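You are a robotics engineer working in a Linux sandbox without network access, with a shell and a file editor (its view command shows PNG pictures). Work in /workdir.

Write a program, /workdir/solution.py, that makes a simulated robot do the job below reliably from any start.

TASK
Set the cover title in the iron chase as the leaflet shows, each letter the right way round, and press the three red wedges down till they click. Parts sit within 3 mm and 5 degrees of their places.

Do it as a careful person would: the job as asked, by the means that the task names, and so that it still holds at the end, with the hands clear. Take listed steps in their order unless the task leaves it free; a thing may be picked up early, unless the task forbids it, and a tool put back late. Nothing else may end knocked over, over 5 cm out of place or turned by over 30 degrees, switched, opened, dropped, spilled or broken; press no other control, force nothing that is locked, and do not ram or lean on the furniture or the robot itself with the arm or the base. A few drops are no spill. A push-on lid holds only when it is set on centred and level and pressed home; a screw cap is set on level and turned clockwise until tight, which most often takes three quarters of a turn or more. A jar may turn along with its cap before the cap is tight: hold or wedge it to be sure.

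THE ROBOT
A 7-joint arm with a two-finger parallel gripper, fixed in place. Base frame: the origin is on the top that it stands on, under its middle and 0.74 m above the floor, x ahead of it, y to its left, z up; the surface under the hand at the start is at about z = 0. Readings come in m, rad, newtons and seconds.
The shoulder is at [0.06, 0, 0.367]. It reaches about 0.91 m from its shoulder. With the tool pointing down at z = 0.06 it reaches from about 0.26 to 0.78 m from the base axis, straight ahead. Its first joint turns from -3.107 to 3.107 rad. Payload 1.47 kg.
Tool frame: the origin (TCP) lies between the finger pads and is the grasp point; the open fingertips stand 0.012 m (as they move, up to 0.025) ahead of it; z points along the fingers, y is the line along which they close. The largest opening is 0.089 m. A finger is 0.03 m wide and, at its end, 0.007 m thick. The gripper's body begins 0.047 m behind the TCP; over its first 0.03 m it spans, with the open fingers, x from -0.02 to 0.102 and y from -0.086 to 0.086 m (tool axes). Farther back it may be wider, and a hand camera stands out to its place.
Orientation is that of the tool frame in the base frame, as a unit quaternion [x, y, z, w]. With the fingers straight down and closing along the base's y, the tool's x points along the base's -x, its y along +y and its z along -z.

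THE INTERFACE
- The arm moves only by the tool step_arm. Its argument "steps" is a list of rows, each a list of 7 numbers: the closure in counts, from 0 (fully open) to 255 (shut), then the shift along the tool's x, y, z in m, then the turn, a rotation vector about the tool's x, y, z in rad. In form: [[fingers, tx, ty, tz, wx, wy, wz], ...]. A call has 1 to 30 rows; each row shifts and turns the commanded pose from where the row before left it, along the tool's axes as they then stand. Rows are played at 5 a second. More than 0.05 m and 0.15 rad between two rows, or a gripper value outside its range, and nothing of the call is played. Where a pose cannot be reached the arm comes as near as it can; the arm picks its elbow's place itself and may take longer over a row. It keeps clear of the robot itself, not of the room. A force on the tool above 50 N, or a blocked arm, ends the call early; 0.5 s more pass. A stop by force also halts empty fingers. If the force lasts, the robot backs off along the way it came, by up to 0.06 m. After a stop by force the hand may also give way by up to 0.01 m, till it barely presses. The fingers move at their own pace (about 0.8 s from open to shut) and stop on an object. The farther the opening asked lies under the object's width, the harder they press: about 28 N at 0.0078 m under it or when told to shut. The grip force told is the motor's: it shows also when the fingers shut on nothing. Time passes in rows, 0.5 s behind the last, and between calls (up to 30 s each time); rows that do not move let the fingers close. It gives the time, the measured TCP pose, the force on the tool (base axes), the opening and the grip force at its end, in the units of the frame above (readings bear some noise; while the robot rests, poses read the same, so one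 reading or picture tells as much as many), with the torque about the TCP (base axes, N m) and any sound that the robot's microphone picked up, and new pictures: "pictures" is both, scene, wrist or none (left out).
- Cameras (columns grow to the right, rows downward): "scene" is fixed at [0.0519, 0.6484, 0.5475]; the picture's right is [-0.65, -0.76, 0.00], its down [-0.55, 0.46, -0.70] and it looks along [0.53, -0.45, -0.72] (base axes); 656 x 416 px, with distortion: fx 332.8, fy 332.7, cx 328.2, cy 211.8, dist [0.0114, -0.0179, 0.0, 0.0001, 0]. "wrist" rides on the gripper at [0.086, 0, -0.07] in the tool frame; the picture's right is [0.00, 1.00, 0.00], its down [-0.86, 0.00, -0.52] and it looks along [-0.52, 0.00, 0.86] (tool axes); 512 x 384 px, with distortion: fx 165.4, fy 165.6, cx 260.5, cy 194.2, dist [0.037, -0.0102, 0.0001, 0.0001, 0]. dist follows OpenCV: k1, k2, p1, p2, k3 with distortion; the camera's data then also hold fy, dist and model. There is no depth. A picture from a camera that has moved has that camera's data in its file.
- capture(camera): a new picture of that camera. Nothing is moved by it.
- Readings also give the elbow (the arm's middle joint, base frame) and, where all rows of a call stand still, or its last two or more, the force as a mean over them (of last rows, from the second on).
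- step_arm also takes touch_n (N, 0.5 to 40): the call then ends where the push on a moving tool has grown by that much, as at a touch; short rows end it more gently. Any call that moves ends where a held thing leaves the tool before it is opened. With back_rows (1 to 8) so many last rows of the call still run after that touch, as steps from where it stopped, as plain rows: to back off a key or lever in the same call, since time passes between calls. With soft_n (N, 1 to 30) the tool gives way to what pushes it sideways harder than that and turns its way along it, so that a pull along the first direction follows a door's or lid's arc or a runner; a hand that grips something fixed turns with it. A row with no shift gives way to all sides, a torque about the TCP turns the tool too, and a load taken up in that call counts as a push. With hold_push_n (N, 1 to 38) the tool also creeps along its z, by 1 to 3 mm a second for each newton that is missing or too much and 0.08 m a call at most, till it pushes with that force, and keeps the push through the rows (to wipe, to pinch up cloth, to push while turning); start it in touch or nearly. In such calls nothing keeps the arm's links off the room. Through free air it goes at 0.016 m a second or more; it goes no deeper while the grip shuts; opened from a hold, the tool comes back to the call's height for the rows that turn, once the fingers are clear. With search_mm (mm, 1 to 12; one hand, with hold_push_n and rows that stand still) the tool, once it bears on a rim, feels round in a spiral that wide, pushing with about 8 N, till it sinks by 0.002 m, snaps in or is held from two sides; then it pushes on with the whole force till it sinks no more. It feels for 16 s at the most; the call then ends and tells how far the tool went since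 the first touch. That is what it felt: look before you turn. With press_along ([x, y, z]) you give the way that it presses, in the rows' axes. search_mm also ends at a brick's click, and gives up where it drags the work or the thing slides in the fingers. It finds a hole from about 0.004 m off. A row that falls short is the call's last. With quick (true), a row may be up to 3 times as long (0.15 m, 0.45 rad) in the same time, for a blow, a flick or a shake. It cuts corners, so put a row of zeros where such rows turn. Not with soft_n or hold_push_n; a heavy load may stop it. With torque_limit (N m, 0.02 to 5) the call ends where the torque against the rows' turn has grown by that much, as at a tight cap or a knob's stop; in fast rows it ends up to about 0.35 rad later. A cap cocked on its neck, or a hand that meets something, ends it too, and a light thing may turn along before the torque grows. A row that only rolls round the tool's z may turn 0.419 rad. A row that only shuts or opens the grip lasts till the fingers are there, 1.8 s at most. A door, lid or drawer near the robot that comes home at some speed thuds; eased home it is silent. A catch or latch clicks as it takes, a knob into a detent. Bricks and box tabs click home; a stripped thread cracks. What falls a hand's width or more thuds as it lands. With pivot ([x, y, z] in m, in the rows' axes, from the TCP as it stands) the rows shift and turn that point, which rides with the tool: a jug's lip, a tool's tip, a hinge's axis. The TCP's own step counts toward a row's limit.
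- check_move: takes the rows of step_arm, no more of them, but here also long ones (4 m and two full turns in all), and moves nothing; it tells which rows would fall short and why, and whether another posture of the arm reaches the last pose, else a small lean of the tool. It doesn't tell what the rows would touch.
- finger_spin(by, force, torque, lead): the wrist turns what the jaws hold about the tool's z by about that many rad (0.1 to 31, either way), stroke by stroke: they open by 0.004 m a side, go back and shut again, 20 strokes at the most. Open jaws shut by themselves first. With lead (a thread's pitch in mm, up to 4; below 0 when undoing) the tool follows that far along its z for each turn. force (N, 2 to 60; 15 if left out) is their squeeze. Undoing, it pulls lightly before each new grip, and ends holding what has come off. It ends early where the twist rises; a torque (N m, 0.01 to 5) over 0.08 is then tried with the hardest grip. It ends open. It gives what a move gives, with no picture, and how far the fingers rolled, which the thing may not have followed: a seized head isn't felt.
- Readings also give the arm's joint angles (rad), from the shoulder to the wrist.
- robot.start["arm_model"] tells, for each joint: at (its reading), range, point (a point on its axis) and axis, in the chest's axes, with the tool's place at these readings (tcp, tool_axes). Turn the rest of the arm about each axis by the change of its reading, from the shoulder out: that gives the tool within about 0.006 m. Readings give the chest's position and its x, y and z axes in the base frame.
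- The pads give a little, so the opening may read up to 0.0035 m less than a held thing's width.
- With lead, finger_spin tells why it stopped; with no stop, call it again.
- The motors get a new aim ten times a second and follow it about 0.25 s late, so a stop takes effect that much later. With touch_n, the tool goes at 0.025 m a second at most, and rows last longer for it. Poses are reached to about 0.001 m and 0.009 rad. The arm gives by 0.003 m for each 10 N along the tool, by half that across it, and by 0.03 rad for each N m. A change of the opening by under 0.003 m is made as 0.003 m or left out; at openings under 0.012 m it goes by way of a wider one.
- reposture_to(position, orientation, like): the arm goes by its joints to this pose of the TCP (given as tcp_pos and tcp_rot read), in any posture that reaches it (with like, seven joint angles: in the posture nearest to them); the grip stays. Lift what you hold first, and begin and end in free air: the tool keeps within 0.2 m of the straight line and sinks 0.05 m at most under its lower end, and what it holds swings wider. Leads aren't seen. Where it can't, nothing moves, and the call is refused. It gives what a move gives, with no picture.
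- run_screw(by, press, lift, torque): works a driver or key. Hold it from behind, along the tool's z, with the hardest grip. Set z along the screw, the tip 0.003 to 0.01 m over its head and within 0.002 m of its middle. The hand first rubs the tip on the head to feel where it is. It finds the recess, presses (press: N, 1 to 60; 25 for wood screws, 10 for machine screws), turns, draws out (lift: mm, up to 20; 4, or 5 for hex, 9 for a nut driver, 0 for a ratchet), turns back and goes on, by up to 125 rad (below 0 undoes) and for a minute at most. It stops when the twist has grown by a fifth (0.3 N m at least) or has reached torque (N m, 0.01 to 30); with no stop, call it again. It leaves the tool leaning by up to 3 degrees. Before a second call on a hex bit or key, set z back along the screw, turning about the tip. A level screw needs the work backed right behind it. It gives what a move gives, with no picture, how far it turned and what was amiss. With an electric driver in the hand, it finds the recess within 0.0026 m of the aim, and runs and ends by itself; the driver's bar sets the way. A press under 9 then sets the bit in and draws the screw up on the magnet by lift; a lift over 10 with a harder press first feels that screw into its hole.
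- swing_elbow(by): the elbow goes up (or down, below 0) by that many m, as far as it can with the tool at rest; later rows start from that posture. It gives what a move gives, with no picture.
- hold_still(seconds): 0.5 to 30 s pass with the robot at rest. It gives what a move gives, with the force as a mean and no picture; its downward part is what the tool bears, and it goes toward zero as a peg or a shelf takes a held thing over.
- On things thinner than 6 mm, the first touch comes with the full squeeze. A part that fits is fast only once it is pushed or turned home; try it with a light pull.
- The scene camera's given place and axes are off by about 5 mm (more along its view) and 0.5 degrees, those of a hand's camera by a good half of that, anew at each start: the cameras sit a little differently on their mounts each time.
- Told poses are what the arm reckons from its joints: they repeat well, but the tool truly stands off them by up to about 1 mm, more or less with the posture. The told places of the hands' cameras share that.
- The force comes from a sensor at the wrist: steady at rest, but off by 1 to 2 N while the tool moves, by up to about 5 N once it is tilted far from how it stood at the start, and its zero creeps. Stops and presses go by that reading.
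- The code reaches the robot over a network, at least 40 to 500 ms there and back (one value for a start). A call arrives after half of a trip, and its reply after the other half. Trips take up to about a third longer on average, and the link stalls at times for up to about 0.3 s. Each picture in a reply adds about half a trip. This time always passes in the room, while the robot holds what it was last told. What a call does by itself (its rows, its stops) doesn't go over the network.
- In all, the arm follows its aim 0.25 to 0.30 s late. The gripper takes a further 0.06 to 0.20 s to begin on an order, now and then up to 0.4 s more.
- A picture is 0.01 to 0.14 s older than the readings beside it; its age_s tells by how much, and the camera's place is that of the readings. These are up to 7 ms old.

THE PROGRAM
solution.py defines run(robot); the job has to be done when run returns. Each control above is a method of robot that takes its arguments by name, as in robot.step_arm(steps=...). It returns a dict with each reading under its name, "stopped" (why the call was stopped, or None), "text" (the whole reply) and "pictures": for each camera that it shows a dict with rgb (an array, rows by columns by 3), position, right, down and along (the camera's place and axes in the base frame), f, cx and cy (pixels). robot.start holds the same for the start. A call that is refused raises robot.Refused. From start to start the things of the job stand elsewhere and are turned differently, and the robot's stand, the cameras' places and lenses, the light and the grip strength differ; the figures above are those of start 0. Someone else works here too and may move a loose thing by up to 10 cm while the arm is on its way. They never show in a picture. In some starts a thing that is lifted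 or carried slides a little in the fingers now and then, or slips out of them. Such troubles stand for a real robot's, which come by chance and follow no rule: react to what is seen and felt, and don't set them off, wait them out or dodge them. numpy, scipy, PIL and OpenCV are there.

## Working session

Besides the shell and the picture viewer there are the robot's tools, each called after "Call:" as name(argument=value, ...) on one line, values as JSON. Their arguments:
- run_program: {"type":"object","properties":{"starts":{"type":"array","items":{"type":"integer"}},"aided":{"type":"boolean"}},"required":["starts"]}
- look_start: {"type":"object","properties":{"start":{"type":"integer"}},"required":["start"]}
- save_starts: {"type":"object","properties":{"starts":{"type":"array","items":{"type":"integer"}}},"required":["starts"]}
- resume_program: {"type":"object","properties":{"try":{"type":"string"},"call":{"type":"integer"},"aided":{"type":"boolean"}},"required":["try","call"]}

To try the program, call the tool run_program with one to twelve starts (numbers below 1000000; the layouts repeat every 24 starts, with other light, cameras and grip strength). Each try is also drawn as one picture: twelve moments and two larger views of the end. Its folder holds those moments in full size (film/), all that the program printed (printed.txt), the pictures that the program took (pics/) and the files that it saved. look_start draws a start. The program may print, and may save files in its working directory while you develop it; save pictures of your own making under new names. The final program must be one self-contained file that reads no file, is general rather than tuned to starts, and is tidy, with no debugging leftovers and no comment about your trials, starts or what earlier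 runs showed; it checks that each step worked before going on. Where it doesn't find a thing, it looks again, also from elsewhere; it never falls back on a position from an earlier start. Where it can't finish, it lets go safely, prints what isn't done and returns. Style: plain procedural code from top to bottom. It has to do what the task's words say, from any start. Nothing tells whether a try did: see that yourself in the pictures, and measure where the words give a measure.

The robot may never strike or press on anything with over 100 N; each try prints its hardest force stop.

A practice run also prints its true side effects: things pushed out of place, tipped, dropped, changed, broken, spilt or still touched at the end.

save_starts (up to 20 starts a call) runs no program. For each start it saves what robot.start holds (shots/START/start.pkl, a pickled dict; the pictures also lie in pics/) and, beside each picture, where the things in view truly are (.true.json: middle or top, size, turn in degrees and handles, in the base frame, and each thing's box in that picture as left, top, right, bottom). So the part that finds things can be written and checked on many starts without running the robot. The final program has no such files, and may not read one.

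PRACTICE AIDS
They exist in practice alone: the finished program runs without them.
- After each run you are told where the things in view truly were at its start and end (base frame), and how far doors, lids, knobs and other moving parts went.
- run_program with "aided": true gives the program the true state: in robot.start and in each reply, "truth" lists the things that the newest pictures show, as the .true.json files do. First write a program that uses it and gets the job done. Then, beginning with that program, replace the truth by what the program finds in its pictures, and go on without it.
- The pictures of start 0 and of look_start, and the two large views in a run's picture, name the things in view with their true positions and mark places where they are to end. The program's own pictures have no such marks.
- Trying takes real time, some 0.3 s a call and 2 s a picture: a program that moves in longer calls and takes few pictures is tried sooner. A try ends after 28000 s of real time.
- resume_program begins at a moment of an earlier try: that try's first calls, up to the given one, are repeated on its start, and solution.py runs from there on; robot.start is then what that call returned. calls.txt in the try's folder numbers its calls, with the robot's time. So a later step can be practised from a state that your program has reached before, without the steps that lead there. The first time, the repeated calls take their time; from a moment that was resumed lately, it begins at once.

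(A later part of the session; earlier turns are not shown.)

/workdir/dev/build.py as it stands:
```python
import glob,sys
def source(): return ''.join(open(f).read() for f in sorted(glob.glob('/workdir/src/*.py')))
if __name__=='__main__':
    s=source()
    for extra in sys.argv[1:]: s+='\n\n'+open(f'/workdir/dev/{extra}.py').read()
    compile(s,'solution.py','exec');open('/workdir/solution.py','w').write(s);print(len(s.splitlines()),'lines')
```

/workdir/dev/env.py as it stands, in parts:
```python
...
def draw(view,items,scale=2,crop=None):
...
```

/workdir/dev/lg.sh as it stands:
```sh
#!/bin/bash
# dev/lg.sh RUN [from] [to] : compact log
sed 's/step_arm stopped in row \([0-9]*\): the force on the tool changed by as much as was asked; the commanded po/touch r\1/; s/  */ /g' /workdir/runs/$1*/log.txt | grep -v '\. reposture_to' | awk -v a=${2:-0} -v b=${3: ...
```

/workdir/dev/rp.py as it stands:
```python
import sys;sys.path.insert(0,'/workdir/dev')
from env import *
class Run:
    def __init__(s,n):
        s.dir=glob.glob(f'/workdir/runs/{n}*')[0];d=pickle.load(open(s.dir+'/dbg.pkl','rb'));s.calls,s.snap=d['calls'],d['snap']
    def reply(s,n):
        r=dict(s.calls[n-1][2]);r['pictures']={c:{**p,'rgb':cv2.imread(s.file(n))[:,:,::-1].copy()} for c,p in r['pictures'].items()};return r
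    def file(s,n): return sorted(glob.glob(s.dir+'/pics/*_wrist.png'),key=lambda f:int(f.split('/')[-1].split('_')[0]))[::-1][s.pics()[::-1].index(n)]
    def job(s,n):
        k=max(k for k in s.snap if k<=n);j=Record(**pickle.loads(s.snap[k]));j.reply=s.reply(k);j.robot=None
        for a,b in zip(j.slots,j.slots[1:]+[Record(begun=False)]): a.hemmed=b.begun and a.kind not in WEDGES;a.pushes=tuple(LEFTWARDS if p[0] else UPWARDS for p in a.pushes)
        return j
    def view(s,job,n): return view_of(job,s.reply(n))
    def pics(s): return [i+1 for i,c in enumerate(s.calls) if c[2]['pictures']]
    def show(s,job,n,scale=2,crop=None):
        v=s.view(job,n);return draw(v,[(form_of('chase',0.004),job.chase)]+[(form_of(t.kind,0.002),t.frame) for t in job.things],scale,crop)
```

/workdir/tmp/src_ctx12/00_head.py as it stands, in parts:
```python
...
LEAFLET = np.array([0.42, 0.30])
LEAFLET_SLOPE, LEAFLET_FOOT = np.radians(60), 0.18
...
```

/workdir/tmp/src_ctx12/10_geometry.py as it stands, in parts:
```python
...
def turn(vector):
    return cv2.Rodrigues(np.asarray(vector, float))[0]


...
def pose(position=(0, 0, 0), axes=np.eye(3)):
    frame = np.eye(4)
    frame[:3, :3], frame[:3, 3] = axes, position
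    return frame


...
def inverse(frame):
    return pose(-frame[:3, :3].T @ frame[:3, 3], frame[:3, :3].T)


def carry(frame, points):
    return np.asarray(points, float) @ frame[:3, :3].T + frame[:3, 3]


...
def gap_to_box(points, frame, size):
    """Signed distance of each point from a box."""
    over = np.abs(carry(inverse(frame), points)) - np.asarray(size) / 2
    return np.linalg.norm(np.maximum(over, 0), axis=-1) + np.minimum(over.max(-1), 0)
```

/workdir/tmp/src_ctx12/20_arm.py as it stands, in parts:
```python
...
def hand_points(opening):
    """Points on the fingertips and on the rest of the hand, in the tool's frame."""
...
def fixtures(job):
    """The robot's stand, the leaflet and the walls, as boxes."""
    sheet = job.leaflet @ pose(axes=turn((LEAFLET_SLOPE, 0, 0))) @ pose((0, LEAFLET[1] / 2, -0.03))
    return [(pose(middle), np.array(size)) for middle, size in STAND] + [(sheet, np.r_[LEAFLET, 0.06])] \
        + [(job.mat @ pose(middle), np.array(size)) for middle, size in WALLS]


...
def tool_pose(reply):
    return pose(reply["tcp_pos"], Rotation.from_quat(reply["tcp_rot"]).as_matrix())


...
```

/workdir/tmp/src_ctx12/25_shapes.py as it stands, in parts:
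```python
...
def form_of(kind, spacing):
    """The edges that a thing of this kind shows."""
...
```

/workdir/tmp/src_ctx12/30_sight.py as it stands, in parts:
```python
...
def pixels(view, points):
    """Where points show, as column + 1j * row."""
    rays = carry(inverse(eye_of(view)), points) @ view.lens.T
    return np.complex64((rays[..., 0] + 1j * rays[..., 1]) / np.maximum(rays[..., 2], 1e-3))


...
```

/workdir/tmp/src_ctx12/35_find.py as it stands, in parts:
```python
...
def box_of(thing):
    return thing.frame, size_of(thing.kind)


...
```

```bash
cd /workdir; for r in runs/062_start*; do n=$(basename $r); echo "== $n shoves: $(grep -A1 'bring_into_the_open' $r/log.txt | grep -c ' push ') slides: $(grep -c ' slide ' $r/log.txt) forgot-after: $(grep -A4 'bring_into_the_open' $r/log.txt | grep -c forget)"; done; for n in 382 371; do bash dev/lg.sh 062_start$n | grep -B6 -A7 "met something behind" | cut -c1-150; echo; done; bash dev/lg.sh 062_start382 | grep -B9 -A9 "letter R does not show" | cut -c1-150; echo; bash dev/lg.sh 062_start374 | grep -B9 -A9 "letter R does not show" | cut -c1-150
```

```text
== 062_start370 shoves: 5 slides: 0 forgot-after: 0
== 062_start371 shoves: 9 slides: 0 forgot-after: 3
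== 062_start374 shoves: 6 slides: 0 forgot-after: 3
== 062_start376 shoves: 8 slides: 2 forgot-after: 1
== 062_start380 shoves: 7 slides: 0 forgot-after: 3
== 062_start382 shoves: 6 slides: 0 forgot-after: 2
 513 1209.1 advance <*>
 513 1209.1 inspect [* [464.2 398.0 17.5] m0.57 r0.89]
 515 1211.9 refresh [0.9 1.4 0.0] [ 0.0 -0.0 0.1]
 515 1211.9 bring_into_the_open [* [465.2 396.7 17.5] m0.57 r0.94]
 515 1211.9 push [* [465.2 396.7 17.5] m0.57 r0.94]
 518 1217.1 ! touch r17 [-0.1 0.4 0.0]
 518 1221.3 TROUBLE in push : the fingers met something behind a flower block
 518 1221.3 recover
 518 1221.3 free_hand
 519 1221.3 . hold_still [0.77, 0.88, 0.01, 1.64, -0.01, 0.63, -2.36]
 520 1224.2 look_round
 527 1235.8 advance <*>
 527 1235.8 inspect [* [465.0 396.8 17.8] m0.57 r0.94]
 529 1237.8 refresh [ 0.1 -0.7 -0.2] [-0.0 0.0 0.5]

 296 728.9 advance <*>
 296 728.9 inspect [* [490.5 424.9 16.7] up[-0.1 -0.2 1.0] m0.54 r0.79]
 300 739.5 refresh [ 0.1 0.6 -0.9] [-0.0 -0.2 -2.3]
 300 739.5 bring_into_the_open [* [490.8 424.9 15.7] up[-0.0 -0.2 1.0] m0.54 r0.86]
 300 739.5 push [* [490.8 424.9 15.7] up[-0.0 -0.2 1.0] m0.54 r0.86]
 304 747.9 ! touch r17 [ 0.0 0.1 -0.4]
 304 752.0 TROUBLE in push : the fingers met something behind a flower block
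 304 752.0 recover
 304 752.0 free_hand
 305 752.0 . hold_still [0.75, 1.0, 0.0, 1.39, -0.0, 0.75, -1.2]
 306 755.1 look_round
 316 771.8 advance <*>
 316 771.8 inspect [* [490.8 424.9 15.7] up[-0.0 -0.2 1.0] m0.54 r0.86]
 321 778.0 refresh [-0.3 0.0 0.1] [-0.3 1.0 -0.2]

 584 1374.0 chase [0.1 0.3 0.0] [-0.0 -0.0 -0.1] match 0.67
 585 1374.0 ! touch r25 [0.4 1.3 1.2]
 585 1379.7 lowered: off [ 0.6 -0.0 3.0] [0.1 0.1 0.1] q [ 0.8 0.4 0.0 2.7 -0.1 0.1 -0.5]
 587 1382.6 push [side bar [297.7 323.4 18.0] m0.77 r0.00]
 592 1396.0 pushed to [ 5.5 2.0 -0.0] force [-0.0 0.1 -0.2]
 592 1396.0 push [side bar [301.1 341.6 18.0] m0.77 r0.00]
 597 1410.6 pushed to [-1.6 2.0 -0.0] force [ 1.2 0.4 -0.1]
 599 1413.4 chase [-0.3 0.0 -0.0] [ 0.0 -0.0 0.0] match 0.67
 599 1413.4 form RUNSEEN (17)
 599 1413.4 TROUBLE in look_at_slot : the letter R does not show in its place
 599 1413.4 recover
 599 1413.4 free_hand
 600 1413.4 . hold_still [1.11, 0.3, 0.03, 2.54, -0.02, 0.3, 1.34]
 600 1416.3 look_round
 606 1427.7 chase [ 0.1 0.3 -0.0] [-0.0 0.0 -0.1] match 0.69
 606 1427.7 form lo[ 0.0 -0.0 0.0] N[0.6 0.1 0.6] E[ 0.2 -0.2 0.0] D[ 0.0 -0.1 0.5] R[ 0.1 -0.2 0.5] A[-0.1 -0.1 0.3] G[ 0.2 -0.1 0.2] th[ 0.0 -0.1 0.
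 606 1427.7 check_form
 614 1440.0 chase [-0.1 -0.2 0.0] [ 0.0 -0.0 0.1] match 0.67
 614 1440.0 form lo[ 0.0 -0.1 0.1] N[ 0.2 -0.1 0.6] E[-0.7 -0.0 1.0] D[-0.6 -0.1 1.1] R[-0.3 -0.1 0.1] A[-0.4 0.2 0.4] G[ 0.1 -0.0 0.3] th[0.0 0.1 0.0

 569 1482.1 chase [ 0.4 -0.3 0.0] [0.0 0.0 0.1] match 0.72
 570 1482.1 ! touch r26 [ 0.0 -0.5 0.5]
 570 1488.4 lowered: off [0.4 0.1 2.1] [0.1 0.1 0.1] q [ 0.6 0.4 0.1 2.6 0.1 0.1 -0.9]
 572 1491.8 push [side bar [348.1 287.7 18.0] m0.77 r0.00]
 577 1506.8 pushed to [5.3 1.6 0.0] force [-0.4 -2.3 0.2]
 577 1506.8 push [side bar [349.2 305.6 18.0] m0.77 r0.00]
 582 1522.1 pushed to [-1.7 1.6 0.0] force [ 1.6 -0.7 -0.0]
 584 1525.4 chase [-0.5 0.1 0.0] [ 0.0 -0.0 -0.0] match 0.71
 584 1525.4 form RUNSEEN (17)
 584 1525.4 TROUBLE in look_at_slot : the letter R does not show in its place
 584 1525.4 recover
 584 1525.4 free_hand
 585 1525.4 . hold_still [0.95, 0.27, 0.02, 2.59, -0.02, 0.28, 1.05]
 585 1528.1 look_round
 591 1540.6 chase [ 0.2 0.1 -0.0] [-0.0 0.0 0.0] match 0.71
 591 1540.6 form lo[ 0.0 -0.1 0.1] N[0.4 0.3 0.2] E[-0.1 0.1 0.3] D[-0.3 0.1 0.1] R[ 0.0 -0.0 0.2] A[-0.1 0.2 0.3] G[ 0.1 -0.1 0.4] th[0.0 0.2 0.1] *[
 591 1540.6 check_form
 599 1553.3 chase [-0.1 0.1 -0.0] [ 0.0 -0.0 -0.1] match 0.72
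 599 1553.3 form lo[ 0.0 -0.2 0.2] N[0.0 0.3 0.0] E[-0.6 0.3 0.2] D[-0.6 0.3 0.0] R[-0.3 0.2 0.5] A[-0.3 0.4 0.3] G[0.2 0.1 0.7] th[0.0 0.3 0.2] *[0.2
```

```bash
cd /workdir && export OMP_NUM_THREADS=1 OPENBLAS_NUM_THREADS=1 && cat > tmp/q3.py <<'EOF'
import sys;sys.path.insert(0,'dev')
from rp import *
for run,n in (('062_start382',518),('062_start371',304)):
    R=Run(run);job=R.job(n)
    for m in (n-1,n):
        name,k,o=R.calls[m-1];t=tool_pose(o)
        print(m,name,len(k.get('steps',[])),t[:3,3]*1e3,'z',t[:3,2],'x',t[:3,0],o['wrist_torque'],o['contact_force'],(o['stopped'] or '')[:60])
    k=R.calls[n-1][1];print(np.round(np.array(k['steps'])[:,1:4].sum(0)*1e3,1))
    f,b=hand_points(0.0)
    for nm,P in (('finger',f),('body',b)):
        P=carry(t,P)
        print(nm,'lowest %.1f'%(P[:,2].min()*1e3),'fixtures',[round(gap_to_box(P,*x).min()*1e3) for x in fixtures(job)],'things',sorted((round(gap_to_box(P,*box_of(x)).min()*1e3,1),x.kind) for x in job.things)[:2])
    print('in mat',carry(inverse(job.mat),t[:3,3])*1e3,'leaflet',carry(inverse(job.mat),job.leaflet[:3,3])*1e3)
EOF
python tmp/q3.py
```

```text
517 reposture_to 0 [487.6 420.   81.8] z [-0. -0. -1.] x [-1.  0.  0.] [-0.11, -0.01, 0.0] [0.0, 0.6, -0.5] 
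518 step_arm 17 [487.2 419.2  34.8] z [-0. -0. -1.] x [-1. -0.  0.] [-0.06, -0.02, 0.0] [-0.1, 0.4, 0.0] stopped in row 17: the force on the tool changed by as much 
[-0.1 -0.3 47.8]
finger lowest 10.7 fixtures [385, 472, 499, 6, 178, 767] things [(np.float64(5.3), '*'), (np.float64(175.5), 'long bar')]
body lowest 40.6 fixtures [300, 395, 422, 21, 151, 725] things [(np.float64(11.7), '*'), (np.float64(102.4), 'long bar')]
in mat [-130.22  166.56   34.8 ] leaflet [ 22.   181.99   0.  ]
303 reposture_to 0 [526.  439.5  82. ] z [ 0.  0. -1.] x [-0.38  0.92  0.  ] [-0.09, -0.07, 0.02] [-0.4, 0.6, -0.5] 
304 step_arm 17 [526.2 439.9  37. ] z [ 0. -0. -1.] x [-0.38  0.92 -0.  ] [0.0, 0.0, 0.01] [0.0, 0.1, -0.4] stopped in row 17: the force on the tool changed by as much 
[-0.  -0.  47.9]
finger lowest 12.9 fixtures [432, 516, 541, 25, 135, 873] things [(np.float64(7.6), '*'), (np.float64(115.4), 'R')]
body lowest 42.8 fixtures [388, 472, 494, 16, 91, 835] things [(np.float64(17.9), '*'), (np.float64(60.9), 'R')]
in mat [-239.7   209.52   37.  ] leaflet [ 11.88 186.24   0.  ]
```

```bash
cd /workdir && export OMP_NUM_THREADS=1 OPENBLAS_NUM_THREADS=1 && cat > tmp/q4.py <<'EOF'
import sys;sys.path.insert(0,'dev')
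from rp import *
ims=[]
for run,n in (('062_start382',518),('062_start371',304)):
    R=Run(run);job=R.job(n);t=tool_pose(R.calls[n-1][2]);f=carry(t,hand_points(0.0)[0]);f=f[f[:,2]<f[:,2].min()+.001]
    sheet=job.leaflet @ pose(axes=turn((LEAFLET_SLOPE, 0, 0))) @ pose((0, LEAFLET[1] / 2, 0))
    for m in [p for p in R.pics() if p>n][:3]:
        v=R.view(job,m);im=draw(v,[(form_of('leaflet',0.004),sheet),(form_of('mat',0.004),job.mat)],1.3)
        for q in pixels(v,f): cv2.circle(im,(int(q.real*1.3),int(q.imag*1.3)),1,(0,255,0),-1)
        ims.append(im)
cv2.imwrite('tmp/a.png',np.vstack([np.hstack(ims[:3]),np.hstack(ims[3:])]))
EOF
python tmp/q4.py
```

```text
(no output)
```

View /workdir/tmp/a.png

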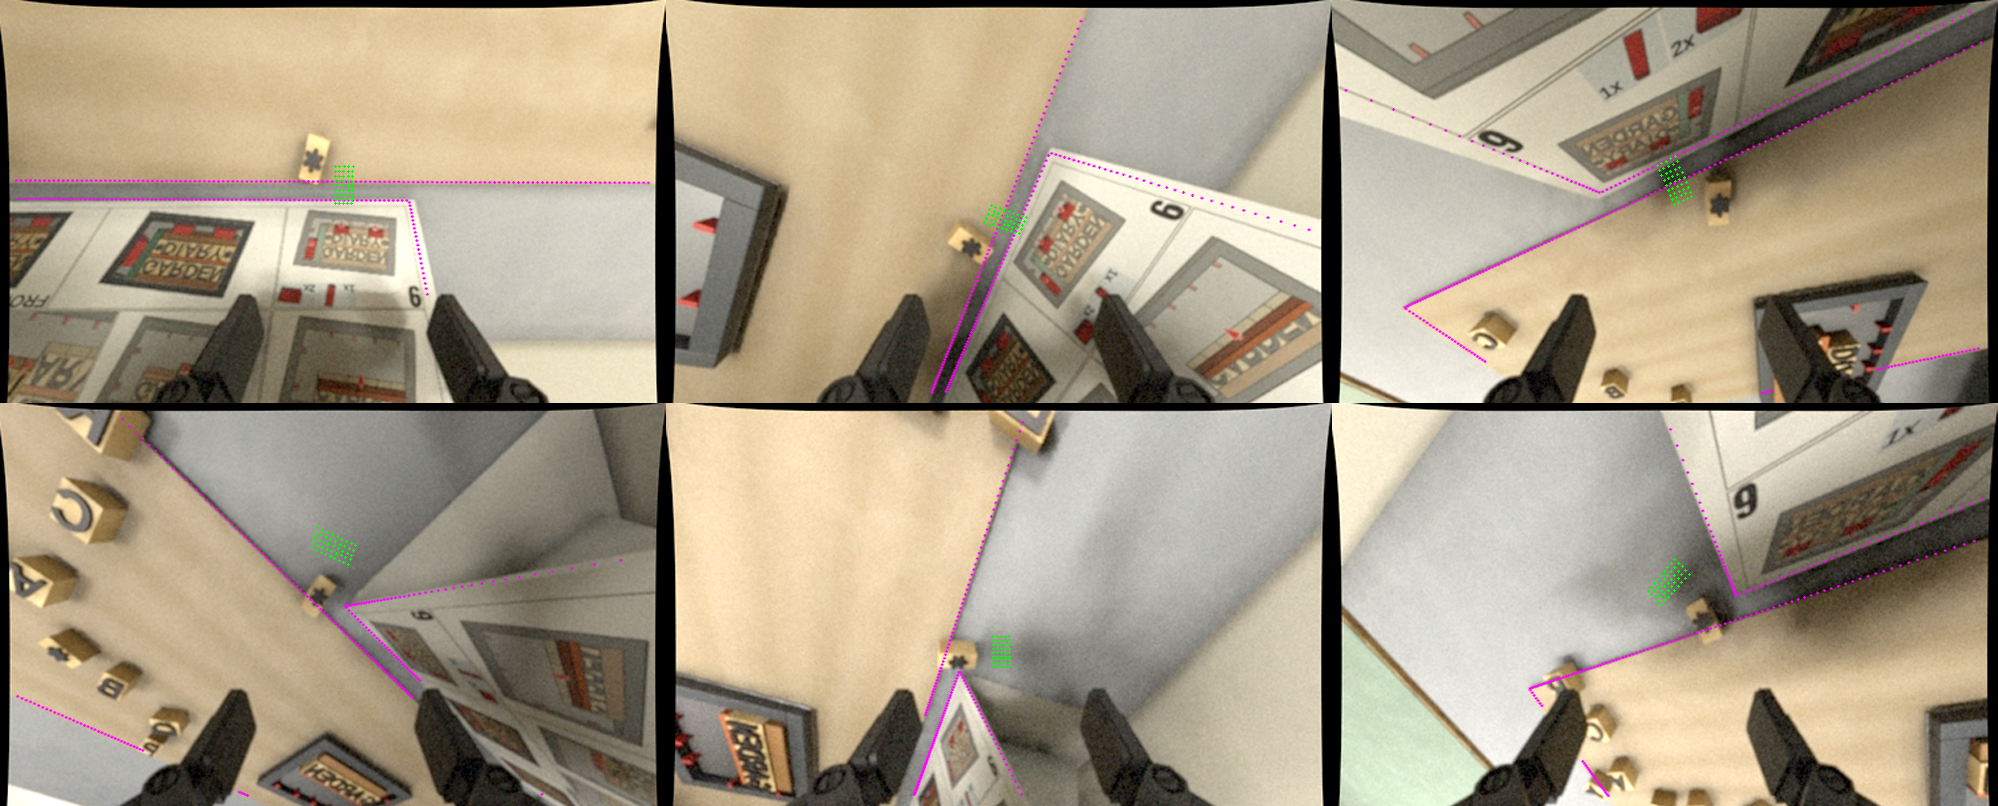

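```bash
cd /workdir && python dev/build.py && diff -r tmp/src_ctx12 src | grep '^[<>]' | cut -c1-125; awk 'length>120' solution.py | wc -l; python - <<'EOF'
import ast,re,collections
s=open('/workdir/solution.py').read();t=ast.parse(s)
names=collections.Counter(re.findall(r'[A-Za-z_][A-Za-z_0-9]*',s))
top=[n.name for n in t.body if isinstance(n,(ast.FunctionDef,ast.ClassDef))]+[x.id for n in t.body if isinstance(n,ast.Assign) for tt in n.targets for x in ast.walk(tt) if isinstance(x,ast.Name)]
print('unused',[n for n in top if names[n]<2 and n!='run'])
for f in t.body:
    if isinstance(f,ast.FunctionDef):
        st={x.id for x in ast.walk(f) if isinstance(x,ast.Name) and isinstance(x.ctx,ast.Store)}|{a.arg for a in f.args.args};ld={x.id for x in ast.walk(f) if isinstance(x,ast.Name) and isinstance(x.ctx,ast.Load)}
        if st-ld-{'_'}: print(f.name,st-ld)
print(re.findall(r'open\(|pickle|truth|_log',s))
EOF
md5sum solution.py; cp solution.py tmp/solution_ctx12b_clean.py
```

```text
2226 lines
> def fingertip_at(point, axes):
>     """The pose with those axes in which the shut hand has its lowest point there."""
>     tips = hand_points(0.0)[0] @ axes.T
>     return pose(point - tips[tips[:, 2] < tips[:, 2].min() + 0.5 * MM].mean(0), axes)
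> 
> 
> def drawn_back(tool, height=CARRY_HEIGHT):
>     """The pose drawn back along the fingers to that height."""
>     return shifted(tool, tool[:3, 2] / tool[2, 2] * (height - tool[2, 3]))
> 
> 
> def shoving_poses(job, thing, way):
>     """The tool's poses from and to which the shut fingers, behind a part, can shove it that way; or None."""
>     ahead, middle, boxes = way / np.linalg.norm(way), thing.frame[:3, 3], obstacles(job, thing)
>     corners, across = carry(thing.frame, hull_of(thing.kind)), np.cross(UP, ahead)
>     low = np.r_[middle[:2], max(corners[:, 2].min(), ground(job, middle + way)) + 0.004]
>     for aside, lean, swerve in product((0, 0.2, -0.2, 0.4, -0.4), (0, 0.3, 0.5, 0.7), (2, 6, 0, 4, 1, 3, 5, 7)):
>         start = fingertip_at(low + aside * np.ptp(corners @ across) * across,
>                              tool_axes(yaw_of(ahead) + swerve * np.pi / 4, lean * across))
>         while gap_to_box(carry(start, np.concatenate(hand_points(0.0))), *box_of(thing)).min() < 0.006:
>             start = shifted(start, -0.002 * ahead)
>         end = shifted(start, way + 0.006 * ahead)
>         path = [start] + between(start, drawn_back(start), 0.02) + between(start, end, 0.015) + [drawn_back(end)]
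>         if all(clearance(job, tool, 0.0, boxes) > 2 * MM for tool in path) \
>                 and all(posture(job.model, tool) is not None for tool in path):
>             return start, end
>     return None
> 
> 
<         tips = hand_points(0.0)[0] @ axes.T
<         start = pose(top + along * long_axis - tips[tips[:, 2] < tips[:, 2].min() + 0.5 * MM].mean(0), axes)
>         start = fingertip_at(top + along * long_axis, axes)
<     """The shift that brings a part to where it can be gripped."""
>     """The shift that brings a part to where it can be gripped, and the poses for shoving it if there are any."""
>     def is_free(way):
>         return all(room(outline + way * t) > least for t in np.linspace(0, 1, 7))
> 
>     def helps(way):
>         put = Record(kind=thing.kind, frame=settled(job, thing.kind, shifted(thing.frame, way)))
>         return staging_grip(supposing(job, thing, put), put, None)
> 
<     ways = [way for way in ways if all(room(outline + way * t) > least for t in np.linspace(0, 1, 7))]
<     for way in sorted(ways, key=worth, reverse=True)[:16]:
<         put = Record(kind=thing.kind, frame=settled(job, thing.kind, shifted(thing.frame, way)))
<         if sliding_pose(job, thing, way) is not None and staging_grip(supposing(job, thing, put), put, None):
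<             return way
>     ways = sorted(filter(is_free, ways), key=worth, reverse=True)
>     square = [way for way in ways if np.abs(way @ thing.frame[:3, :3]).max() > 0.85 * np.linalg.norm(way)]
>     for way in [way for way in square if thing.kind not in BARS or is_free(2 * way)][:12]:  # a bar may swing round
>         poses = shoving_poses(job, thing, way)
>         if poses and helps(way):
>             return way, poses
>     for way in ways[:16]:
>         if sliding_pose(job, thing, way) is not None and helps(way):
>             return way, None
< def push(job, thing, way, angle, opening, start, end):
> def push(job, thing, ahead, angle, opening, start, end):
<     travel(job, hover_over(start), opening)
>     travel(job, drawn_back(start), opening)
<     if move(job, [leg(shifted(start, 0.018 * UP), step=0.005), leg(start, step=0.002)], touch=4):
>     if move(job, [leg(drawn_back(start, start[2, 3] + 0.018), step=0.005), leg(start, step=0.002)], touch=4):
<     ahead = job.chase[:3, :3] @ way
<     move(job, [leg(clear, step=0.001, rest=2), leg(hover_over(clear), step=0.008)])
>     move(job, [leg(clear, step=0.001, rest=2), leg(drawn_back(clear), step=0.008)])
> def bring_into_the_open(job, thing):
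>     """Shove a part that can't be gripped to where it can; slide it there if there is no room behind it."""
>     way, poses = way_into_the_open(job, thing)
>     if poses:
>         push(job, thing, way / np.linalg.norm(way), 0.0, 0.0, *poses)
>         thing.examined = False
>     else:
>         slide(job, thing, way)
>     look_round(job, thing.frame[:3, 3])
> 
> 
<         push(job, thing, way, -spin[2], *poses)
>         push(job, thing, job.chase[:3, :3] @ way, -spin[2], *poses)
<         slide(job, thing, way_into_the_open(job, thing))
<         look_round(job, thing.frame[:3, 3])
>         bring_into_the_open(job, thing)
0
unused []
['open(', 'open(', 'open(', 'open(']
9c4047e39366c53fea1ff6077dc8e4b4  solution.py
```

```bash
cd /workdir && sed -i 's/bring_into_the_open/bring_clear/g; s/way_into_the_open/way_clear/g' src/*.py dev/dbg.py tmp/p8.py tmp/p5.py && python dev/build.py && grep -n "bring_clear\|way_clear" solution.py; grep -c "open(" solution.py; md5sum solution.py; cp solution.py tmp/solution_ctx12b_clean.py
```

```text
2226 lines
1722:def way_clear(job, thing):
1994:def bring_clear(job, thing):
1996:    way, poses = way_clear(job, thing)
2112:        bring_clear(job, thing)
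0
3539b1c4b46196cb639d0bf7fd2f03b1  solution.py
```

Call:
run_program(starts=[400,401,402,403,404,405,406,407])

```text
start 400: the program ran to its end; ended at 1743 s after 737 calls; force stops 0; side effects: none; picture: runs/063_start400/film.png
truly, at the start (base frame, m): iron chase middle [0.383, 0.057, 0.014], turned -87.0 degrees; letter n block middle [0.205, 0.116, 0.018], turned 105.0 degrees; letter e block middle [0.369, 0.288, 0.018], turned 142.0 degrees; letter d block middle [0.052, 0.302, 0.018], turned 114.0 degrees; letter r block middle [0.261, 0.255, 0.018], turned 30.0 degrees; letter a block middle [0.18, 0.335, 0.018], turned 156.0 degrees; letter g block middle [0.234, 0.381, 0.018], turned -122.0 degrees; flower block middle [0.144, 0.427, 0.018], turned -165.0 degrees; letter y block middle [0.223, 0.489, 0.012], turned 57.0 degrees; letter r block middle [0.163, 0.139, 0.018], turned -73.0 degrees; letter a block middle [0.067, 0.395, 0.018], turned 60.0 degrees; letter i block middle [0.173, 0.047, 0.018], turned -12.0 degrees; letter d block middle [0.231, 0.292, 0.018], turned -139.0 degrees; flower block middle [0.19, -0.001, 0.007], turned -40.0 degrees; long bar middle [0.535, -0.035, 0.015], turned -137.0 degrees; long bar middle [0.487, -0.148, 0.015], turned -27.0 degrees
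truly, at the end (base frame, m): iron chase middle [0.383, 0.058, 0.014], turned -87.0 degrees; letter n block middle [0.408, 0.131, 0.021], turned 93.0 degrees; letter e block middle [0.409, 0.111, 0.021], turned -87.0 degrees; letter d block middle [0.375, 0.035, 0.021], turned -87.0 degrees; letter r block middle [0.411, 0.069, 0.021], turned -87.0 degrees; letter a block middle [0.412, 0.046, 0.021], turned -87.0 degrees; letter g block middle [0.413, 0.023, 0.021], turned -87.0 degrees; flower block middle [0.37, 0.132, 0.021], turned -87.0 degrees; letter y block middle [0.371, 0.114, 0.021], turned -87.0 degrees; letter r block middle [0.372, 0.092, 0.021], turned -87.0 degrees; letter a block middle [0.373, 0.069, 0.021], turned -87.0 degrees; letter i block middle [0.374, 0.052, 0.021], turned 93.0 degrees; letter d block middle [0.41, 0.09, 0.021], turned -87.0 degrees; flower block middle [0.376, 0.018, 0.021], turned 93.0 degrees; long bar middle [0.433, 0.078, 0.018], turned -87.0 degrees; long bar middle [0.35, 0.074, 0.018], turned -87.0 degrees
The title is set and the wedges have clicked.

start 401: the program ran to its end; ended at 1876 s after 762 calls; force stops 0; side effects: none; picture: runs/063_start401/film.png
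truly, at the start (base frame, m): iron chase middle [0.378, 0.083, 0.014], turned -35.0 degrees; letter n block middle [0.675, 0.309, 0.018], turned 171.0 degrees; letter e block middle [0.607, -0.027, 0.018], turned -22.0 degrees; letter d block middle [0.495, -0.116, 0.018], turned -26.0 degrees; letter r block middle [0.556, 0.25, 0.018], turned 81.0 degrees; letter a block middle [0.608, 0.402, 0.017], turned 79.0 degrees; letter g block middle [0.793, 0.186, 0.018], turned -8.0 degrees; flower block middle [0.7, 0.08, 0.018], turned 132.0 degrees; letter y block middle [0.398, -0.129, 0.018], turned -121.0 degrees; letter r block middle [0.458, 0.185, 0.018], turned -162.0 degrees; letter a block middle [0.545, -0.055, 0.018], turned 64.0 degrees; letter i block middle [0.764, 0.062, 0.006], turned -73.0 degrees; letter d block middle [0.686, 0.194, 0.018], turned 118.0 degrees; flower block middle [0.723, 0.039, 0.016], turned 73.0 degrees; long bar middle [0.304, -0.381, 0.008], turned 45.0 degrees; long bar middle [0.262, -0.221, 0.015], turned 24.0 degrees
truly, at the end (base frame, m): iron chase middle [0.378, 0.083, 0.014], turned -35.0 degrees; letter n block middle [0.336, 0.148, 0.021], turned 145.0 degrees; letter e block middle [0.353, 0.137, 0.021], turned -35.0 degrees; letter d block middle [0.369, 0.125, 0.021], turned -35.0 degrees; letter r block middle [0.345, 0.096, 0.021], turned -35.0 degrees; letter a block middle [0.363, 0.083, 0.021], turned -35.0 degrees; letter g block middle [0.424, 0.086, 0.021], turned -35.0 degrees; flower block middle [0.312, 0.119, 0.021], turned 145.0 degrees; letter y block middle [0.327, 0.108, 0.021], turned -35.0 degrees; letter r block middle [0.387, 0.112, 0.021], turned -35.0 degrees; letter a block middle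 [0.405, 0.099, 0.021], turned -35.0 degrees; letter i block middle [0.377, 0.073, 0.021], turned -35.0 degrees; letter d block middle [0.391, 0.063, 0.021], turned -35.0 degrees; flower block middle [0.405, 0.053, 0.021], turned -35.0 degrees; long bar middle [0.346, 0.067, 0.018], turned 145.0 degrees; long bar middle [0.393, 0.135, 0.018], turned -35.0 degrees
The title is set and the wedges have clicked.

start 402: the program ran to its end; ended at 1830 s after 709 calls; force stops 0; side effects: none; picture: runs/063_start402/film.png
truly, at the start (base frame, m): iron chase middle [0.37, -0.073, 0.014], turned 133.0 degrees; letter n block middle [0.664, 0.11, 0.018], turned 121.0 degrees; letter e block middle [0.547, 0.063, 0.018], turned -109.0 degrees; letter d block middle [0.544, -0.089, 0.018], turned -121.0 degrees; letter r block middle [0.725, 0.344, 0.011], turned -140.0 degrees; letter a block middle [0.631, 0.348, 0.018], turned 62.0 degrees; letter g block middle [0.669, 0.39, 0.015], turned -72.0 degrees; flower block middle [0.751, 0.25, 0.018], turned 120.0 degrees; letter y block middle [0.585, 0.127, 0.018], turned 123.0 degrees; letter r block middle [0.646, 0.25, 0.018], turned 110.0 degrees; letter a block middle [0.323, 0.097, 0.018], turned 50.0 degrees; letter i block middle [0.418, 0.179, 0.018], turned -134.0 degrees; letter d block middle [0.752, 0.102, 0.018], turned -81.0 degrees; flower block middle [0.472, 0.122, 0.018], turned 13.0 degrees; long bar middle [0.16, -0.29, 0.015], turned 168.0 degrees; long bar middle [0.238, -0.243, 0.015], turned -66.0 degrees
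truly, at the end (base frame, m): iron chase middle [0.371, -0.074, 0.014], turned 133.0 degrees; letter n block middle [0.399, -0.146, 0.021], turned 133.0 degrees; letter e block middle [0.385, -0.131, 0.021], turned 133.0 degrees; letter d block middle [0.371, -0.116, 0.021], turned 133.0 degrees; letter r block middle [0.401, -0.093, 0.021], turned 133.0 degrees; letter a block middle [0.386, -0.077, 0.021], turned 133.0 degrees; letter g block middle [0.326, -0.068, 0.021], turned 133.0 degrees; flower block middle [0.351, -0.039, 0.021], turned 133.0 degrees; letter y block middle [0.416, -0.109, 0.021], turned 133.0 degrees; letter r block middle [0.356, -0.101, 0.021], turned 133.0 degrees; letter a block middle [0.341, -0.084, 0.021], turned 133.0 degrees; letter i block middle [0.374, -0.064, 0.021], turned 133.0 degrees; letter d block middle [0.363, -0.052, 0.021], turned 133.0 degrees; flower block middle [0.429, -0.122, 0.021], turned -47.0 degrees; long bar middle [0.406, -0.065, 0.018], turned 133.0 degrees; long bar middle [0.346, -0.122, 0.018], turned -47.0 degrees
Looking again: stopped in row 11: the held thing left the tool; the commanded pose is now the measured one.
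Looking again: the held thing left the tool; the commanded pose is now the measured one.
The title is set and the wedges have clicked.

start 403: the program ran to its end; ended at 1486 s after 619 calls; force stops 0; side effects: none; picture: runs/063_start403/film.png
truly, at the start (base frame, m): iron chase middle [0.34, -0.3, 0.014], turned -180.0 degrees; letter n block middle [0.577, -0.386, 0.018], turned 174.0 degrees; letter e block middle [0.658, -0.405, 0.018], turned 11.0 degrees; letter d block middle [0.561, -0.32, 0.018], turned -106.0 degrees; letter r block middle [0.457, -0.176, 0.018], turned -157.0 degrees; letter a block middle [0.392, -0.162, 0.018], turned -73.0 degrees; letter g block middle [0.75, -0.342, 0.018], turned -139.0 degrees; flower block middle [0.304, -0.464, 0.018], turned 55.0 degrees; letter y block middle [0.667, -0.475, 0.018], turned -65.0 degrees; letter r block middle [0.749, -0.186, 0.018], turned -173.0 degrees; letter a block middle [0.697, -0.361, 0.018], turned 90.0 degrees; letter i block middle [0.592, -0.478, 0.018], turned 131.0 degrees; letter d block middle [0.66, -0.147, 0.016], turned 19.0 degrees; flower block middle [0.708, -0.282, 0.018], turned -141.0 degrees; long bar middle [-0.09, -0.418, 0.015], turned 108.0 degrees; long bar middle [0.022, -0.468, 0.015], turned 88.0 degrees
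truly, at the end (base frame, m): iron chase middle [0.34, -0.301, 0.014], turned -180.0 degrees; letter n block middle [0.412, -0.329, 0.021], turned -180.0 degrees; letter e block middle [0.392, -0.329, 0.021], turned -180.0 degrees; letter d block middle [0.371, -0.329, 0.021], turned -180.0 degrees; letter r block middle [0.35, -0.33, 0.021], turned -180.0 degrees; letter a block middle [0.327, -0.33, 0.021], turned -180.0 degrees; letter g block middle [0.305, -0.33, 0.021], turned -180.0 degrees; flower block middle [0.415, -0.291, 0.021], turned 0.0 degrees; letter y block middle [0.397, -0.291, 0.021], turned -180.0 degrees; letter r block middle [0.375, -0.291, 0.021], turned -180.0 degrees; letter a block middle [0.352, -0.291, 0.021], turned -180.0 degrees; letter i block middle [0.335, -0.292, 0.021], turned -180.0 degrees; letter d block middle [0.318, -0.292, 0.021], turned -180.0 degrees; flower block middle [0.3, -0.292, 0.021], turned -180.0 degrees; long bar middle [0.358, -0.269, 0.018], turned -180.0 degrees; long bar middle [0.358, -0.352, 0.018], turned -180.0 degrees
The title is set and the wedges have clicked.

start 404: the program ran to its end; ended at 1554 s after 582 calls; force stops 0; side effects: none; picture: runs/063_start404/film.png
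truly, at the start (base frame, m): iron chase middle [0.3, 0.29, 0.014], turned -90.0 degrees; letter n block middle [0.156, 0.626, 0.018], turned 69.0 degrees; letter e block middle [0.168, 0.327, 0.018], turned 18.0 degrees; letter d block middle [0.412, 0.456, 0.018], turned -175.0 degrees; letter r block middle [0.344, 0.511, 0.018], turned -12.0 degrees; letter a block middle [0.459, 0.291, 0.018], turned -69.0 degrees; letter g block middle [0.33, 0.629, 0.018], turned -173.0 degrees; flower block middle [0.431, 0.203, 0.018], turned -116.0 degrees; letter y block middle [0.415, 0.597, 0.018], turned 62.0 degrees; letter r block middle [0.278, 0.471, 0.018], turned 62.0 degrees; letter a block middle [0.145, 0.438, 0.015], turned 121.0 degrees; letter i block middle [0.43, 0.403, 0.018], turned 127.0 degrees; letter d block middle [0.139, 0.526, 0.012], turned -5.0 degrees; flower block middle [0.197, 0.443, 0.018], turned -111.0 degrees; long bar middle [0.386, -0.024, 0.015], turned 172.0 degrees; long bar middle [0.31, 0.07, 0.015], turned -92.0 degrees
truly, at the end (base frame, m): iron chase middle [0.301, 0.291, 0.014], turned -90.0 degrees; letter n block middle [0.33, 0.363, 0.021], turned 90.0 degrees; letter e block middle [0.33, 0.342, 0.021], turned -90.0 degrees; letter d block middle [0.329, 0.322, 0.021], turned -90.0 degrees; letter r block middle [0.291, 0.326, 0.021], turned -90.0 degrees; letter a block middle [0.329, 0.278, 0.021], turned -90.0 degrees; letter g block middle [0.329, 0.255, 0.021], turned -90.0 degrees; flower block middle [0.292, 0.366, 0.021], turned -90.0 degrees; letter y block middle [0.292, 0.347, 0.021], turned -90.0 degrees; letter r block middle [0.329, 0.3, 0.021], turned -90.0 degrees; letter a block middle [0.291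, 0.303, 0.021], turned -90.0 degrees; letter i block middle [0.291, 0.286, 0.021], turned 90.0 degrees; letter d block middle [0.291, 0.269, 0.021], turned -90.0 degrees; flower block middle [0.291, 0.251, 0.021], turned -90.0 degrees; long bar middle [0.269, 0.308, 0.018], turned -90.0 degrees; long bar middle [0.352, 0.308, 0.018], turned -90.0 degrees
The title is set and the wedges have clicked.

start 405: the program ran to its end; ended at 1303 s after 535 calls; force stops 0; side effects: none; picture: runs/063_start405/film.png
truly, at the start (base frame, m): iron chase middle [0.368, -0.04, 0.014], turned -136.0 degrees; letter n block middle [0.514, -0.035, 0.018], turned 128.0 degrees; letter e block middle [0.49, -0.126, 0.018], turned -174.0 degrees; letter d block middle [0.613, 0.094, 0.018], turned 110.0 degrees; letter r block middle [0.466, 0.27, 0.015], turned 139.0 degrees; letter a block middle [0.554, 0.05, 0.018], turned -146.0 degrees; letter g block middle [0.44, 0.133, 0.018], turned 16.0 degrees; flower block middle [0.405, -0.201, 0.018], turned -158.0 degrees; letter y block middle [0.554, -0.064, 0.018], turned -149.0 degrees; letter r block middle [0.452, 0.222, 0.018], turned 135.0 degrees; letter a block middle [0.539, 0.286, 0.018], turned 11.0 degrees; letter i block middle [0.527, 0.213, 0.018], turned 107.0 degrees; letter d block middle [0.62, 0.308, 0.018], turned 28.0 degrees; flower block middle [0.706, 0.242, 0.018], turned -87.0 degrees; long bar middle [0.257, -0.421, 0.014], turned -176.0 degrees; long bar middle [0.218, -0.201, 0.015], turned -137.0 degrees
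truly, at the end (base frame, m): iron chase middle [0.369, -0.04, 0.014], turned -136.0 degrees; letter n block middle [0.441, -0.01, 0.021], turned 44.0 degrees; letter e block middle [0.426, -0.024, 0.021], turned -136.0 degrees; letter d block middle [0.411, -0.038, 0.021], turned -136.0 degrees; letter r block middle [0.387, -0.009, 0.021], turned -136.0 degrees; letter a block middle [0.38, -0.069, 0.021], turned -136.0 degrees; letter g block middle [0.364, -0.085, 0.021], turned -136.0 degrees; flower block middle [0.416, 0.019, 0.021], turned -136.0 degrees; letter y block middle [0.403, 0.007, 0.021], turned -136.0 degrees; letter r block middle [0.396, -0.054, 0.021], turned -136.0 degrees; letter a block middle [0.371, -0.024, 0.021], turned -136.0 degrees; letter i block middle [0.359, -0.037, 0.021], turned 44.0 degrees; letter d block middle [0.347, -0.048, 0.021], turned -136.0 degrees; flower block middle [0.334, -0.061, 0.021], turned -136.0 degrees; long bar middle [0.359, -0.005, 0.018], turned -136.0 degrees; long bar middle [0.417, -0.064, 0.018], turned 44.0 degrees
The title is set and the wedges have clicked.

start 406: the program ran to its end; ended at 1627 s after 690 calls; force stops 0; side effects: none; picture: runs/063_start406/film.png
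truly, at the start (base frame, m): iron chase middle [0.239, 0.342, 0.014], turned -11.0 degrees; letter n block middle [0.297, 0.5, 0.018], turned -11.0 degrees; letter e block middle [0.168, 0.69, 0.018], turned 105.0 degrees; letter d block middle [0.436, 0.215, 0.018], turned -18.0 degrees; letter r block middle [0.438, 0.713, 0.018], turned 130.0 degrees; letter a block middle [0.219, 0.699, 0.018], turned -99.0 degrees; letter g block middle [0.267, 0.549, 0.018], turned -81.0 degrees; flower block middle [0.464, 0.398, 0.018], turned -109.0 degrees; letter y block middle [0.149, 0.561, 0.016], turned -28.0 degrees; letter r block middle [0.431, 0.524, 0.018], turned 174.0 degrees; letter a block middle [0.271, 0.711, 0.018], turned 78.0 degrees; letter i block middle [0.135, 0.613, 0.006], turned 167.0 degrees; letter d block middle [0.355, 0.545, 0.018], turned -24.0 degrees; flower block middle [0.232, 0.205, 0.018], turned -161.0 degrees; long bar middle [0.34, 0.06, 0.015], turned -54.0 degrees; long bar middle [0.198, 0.116, 0.015], turned 93.0 degrees
truly, at the end (base frame, m): iron chase middle [0.239, 0.343, 0.014], turned -11.0 degrees; letter n block middle [0.174, 0.384, 0.021], turned -11.0 degrees; letter e block middle [0.193, 0.38, 0.021], turned -11.0 degrees; letter d block middle [0.214, 0.376, 0.021], turned -11.0 degrees; letter r block middle [0.203, 0.34, 0.021], turned -11.0 degrees; letter a block middle [0.257, 0.368, 0.021], turned -11.0 degrees; letter g block middle [0.279, 0.364, 0.021], turned -11.0 degrees; flower block middle [0.276, 0.326, 0.021], turned 169.0 degrees; letter y block middle [0.182, 0.344, 0.021], turned -11.0 degrees; letter r block middle [0.235, 0.373, 0.021], turned -11.0 degrees; letter a block middle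 [0.225, 0.336, 0.021], turned -11.0 degrees; letter i block middle [0.242, 0.332, 0.021], turned -11.0 degrees; letter d block middle [0.259, 0.329, 0.021], turned -11.0 degrees; flower block middle [0.164, 0.347, 0.021], turned 169.0 degrees; long bar middle [0.216, 0.315, 0.018], turned -11.0 degrees; long bar middle [0.231, 0.396, 0.018], turned -11.0 degrees
Looking again: there is no way to grip the long bar.
Looking again: there is no way to grip the long bar.
Looking again: the letter N is not in the grip as it should be.
Looking again: stopped in row 8: the held thing left the tool; the commanded pose is now the measured one.
The title is set and the wedges have clicked.

start 407: the program ran to its end; ended at 1610 s after 646 calls; force stops 0; side effects: none; picture: runs/063_start407/film.png
truly, at the start (base frame, m): iron chase middle [0.3, 0.34, 0.014], turned -90.0 degrees; letter n block middle [0.434, 0.336, 0.018], turned 52.0 degrees; letter e block middle [0.167, 0.554, 0.018], turned 17.0 degrees; letter d block middle [0.424, 0.622, 0.018], turned 32.0 degrees; letter r block middle [0.379, 0.764, 0.018], turned 16.0 degrees; letter a block middle [0.264, 0.547, 0.018], turned 131.0 degrees; letter g block middle [0.325, 0.742, 0.018], turned 144.0 degrees; flower block middle [0.161, 0.639, 0.018], turned 122.0 degrees; letter y block middle [0.16, 0.684, 0.018], turned -68.0 degrees; letter r block middle [0.306, 0.692, 0.018], turned 70.0 degrees; letter a block middle [0.432, 0.503, 0.018], turned 59.0 degrees; letter i block middle [0.145, 0.752, 0.015], turned 56.0 degrees; letter d block middle [0.464, 0.422, 0.018], turned -97.0 degrees; flower block middle [0.292, 0.214, 0.018], turned 120.0 degrees; long bar middle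 [0.41, 0.178, 0.015], turned -95.0 degrees; long bar middle [0.149, 0.351, 0.015], turned -152.0 degrees
truly, at the end (base frame, m): iron chase middle [0.301, 0.341, 0.014], turned -90.0 degrees; letter n block middle [0.33, 0.413, 0.021], turned 90.0 degrees; letter e block middle [0.33, 0.392, 0.021], turned -90.0 degrees; letter d block middle [0.292, 0.319, 0.021], turned -90.0 degrees; letter r block middle [0.292, 0.376, 0.021], turned -90.0 degrees; letter a block middle [0.292, 0.353, 0.021], turned -90.0 degrees; letter g block middle [0.33, 0.305, 0.021], turned -90.0 degrees; flower block middle [0.292, 0.301, 0.021], turned 90.0 degrees; letter y block middle [0.292, 0.398, 0.021], turned -90.0 degrees; letter r block middle [0.33, 0.35, 0.021], turned -90.0 degrees; letter a block middle [0.33, 0.328, 0.021], turned -90.0 degrees; letter i block middle [0.292, 0.336, 0.021], turned 90.0 degrees; letter d block middle [0.33, 0.372, 0.021], turned -90.0 degrees; flower block middle [0.292, 0.416, 0.021], turned 90.0 degrees; long bar middle [0.269, 0.358, 0.018], turned -90.0 degrees; long bar middle [0.352, 0.358, 0.018], turned -90.0 degrees
The title is set and the wedges have clicked.
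```

```bash
cd /workdir; md5sum solution.py
```

```text
3539b1c4b46196cb639d0bf7fd2f03b1  solution.py
```

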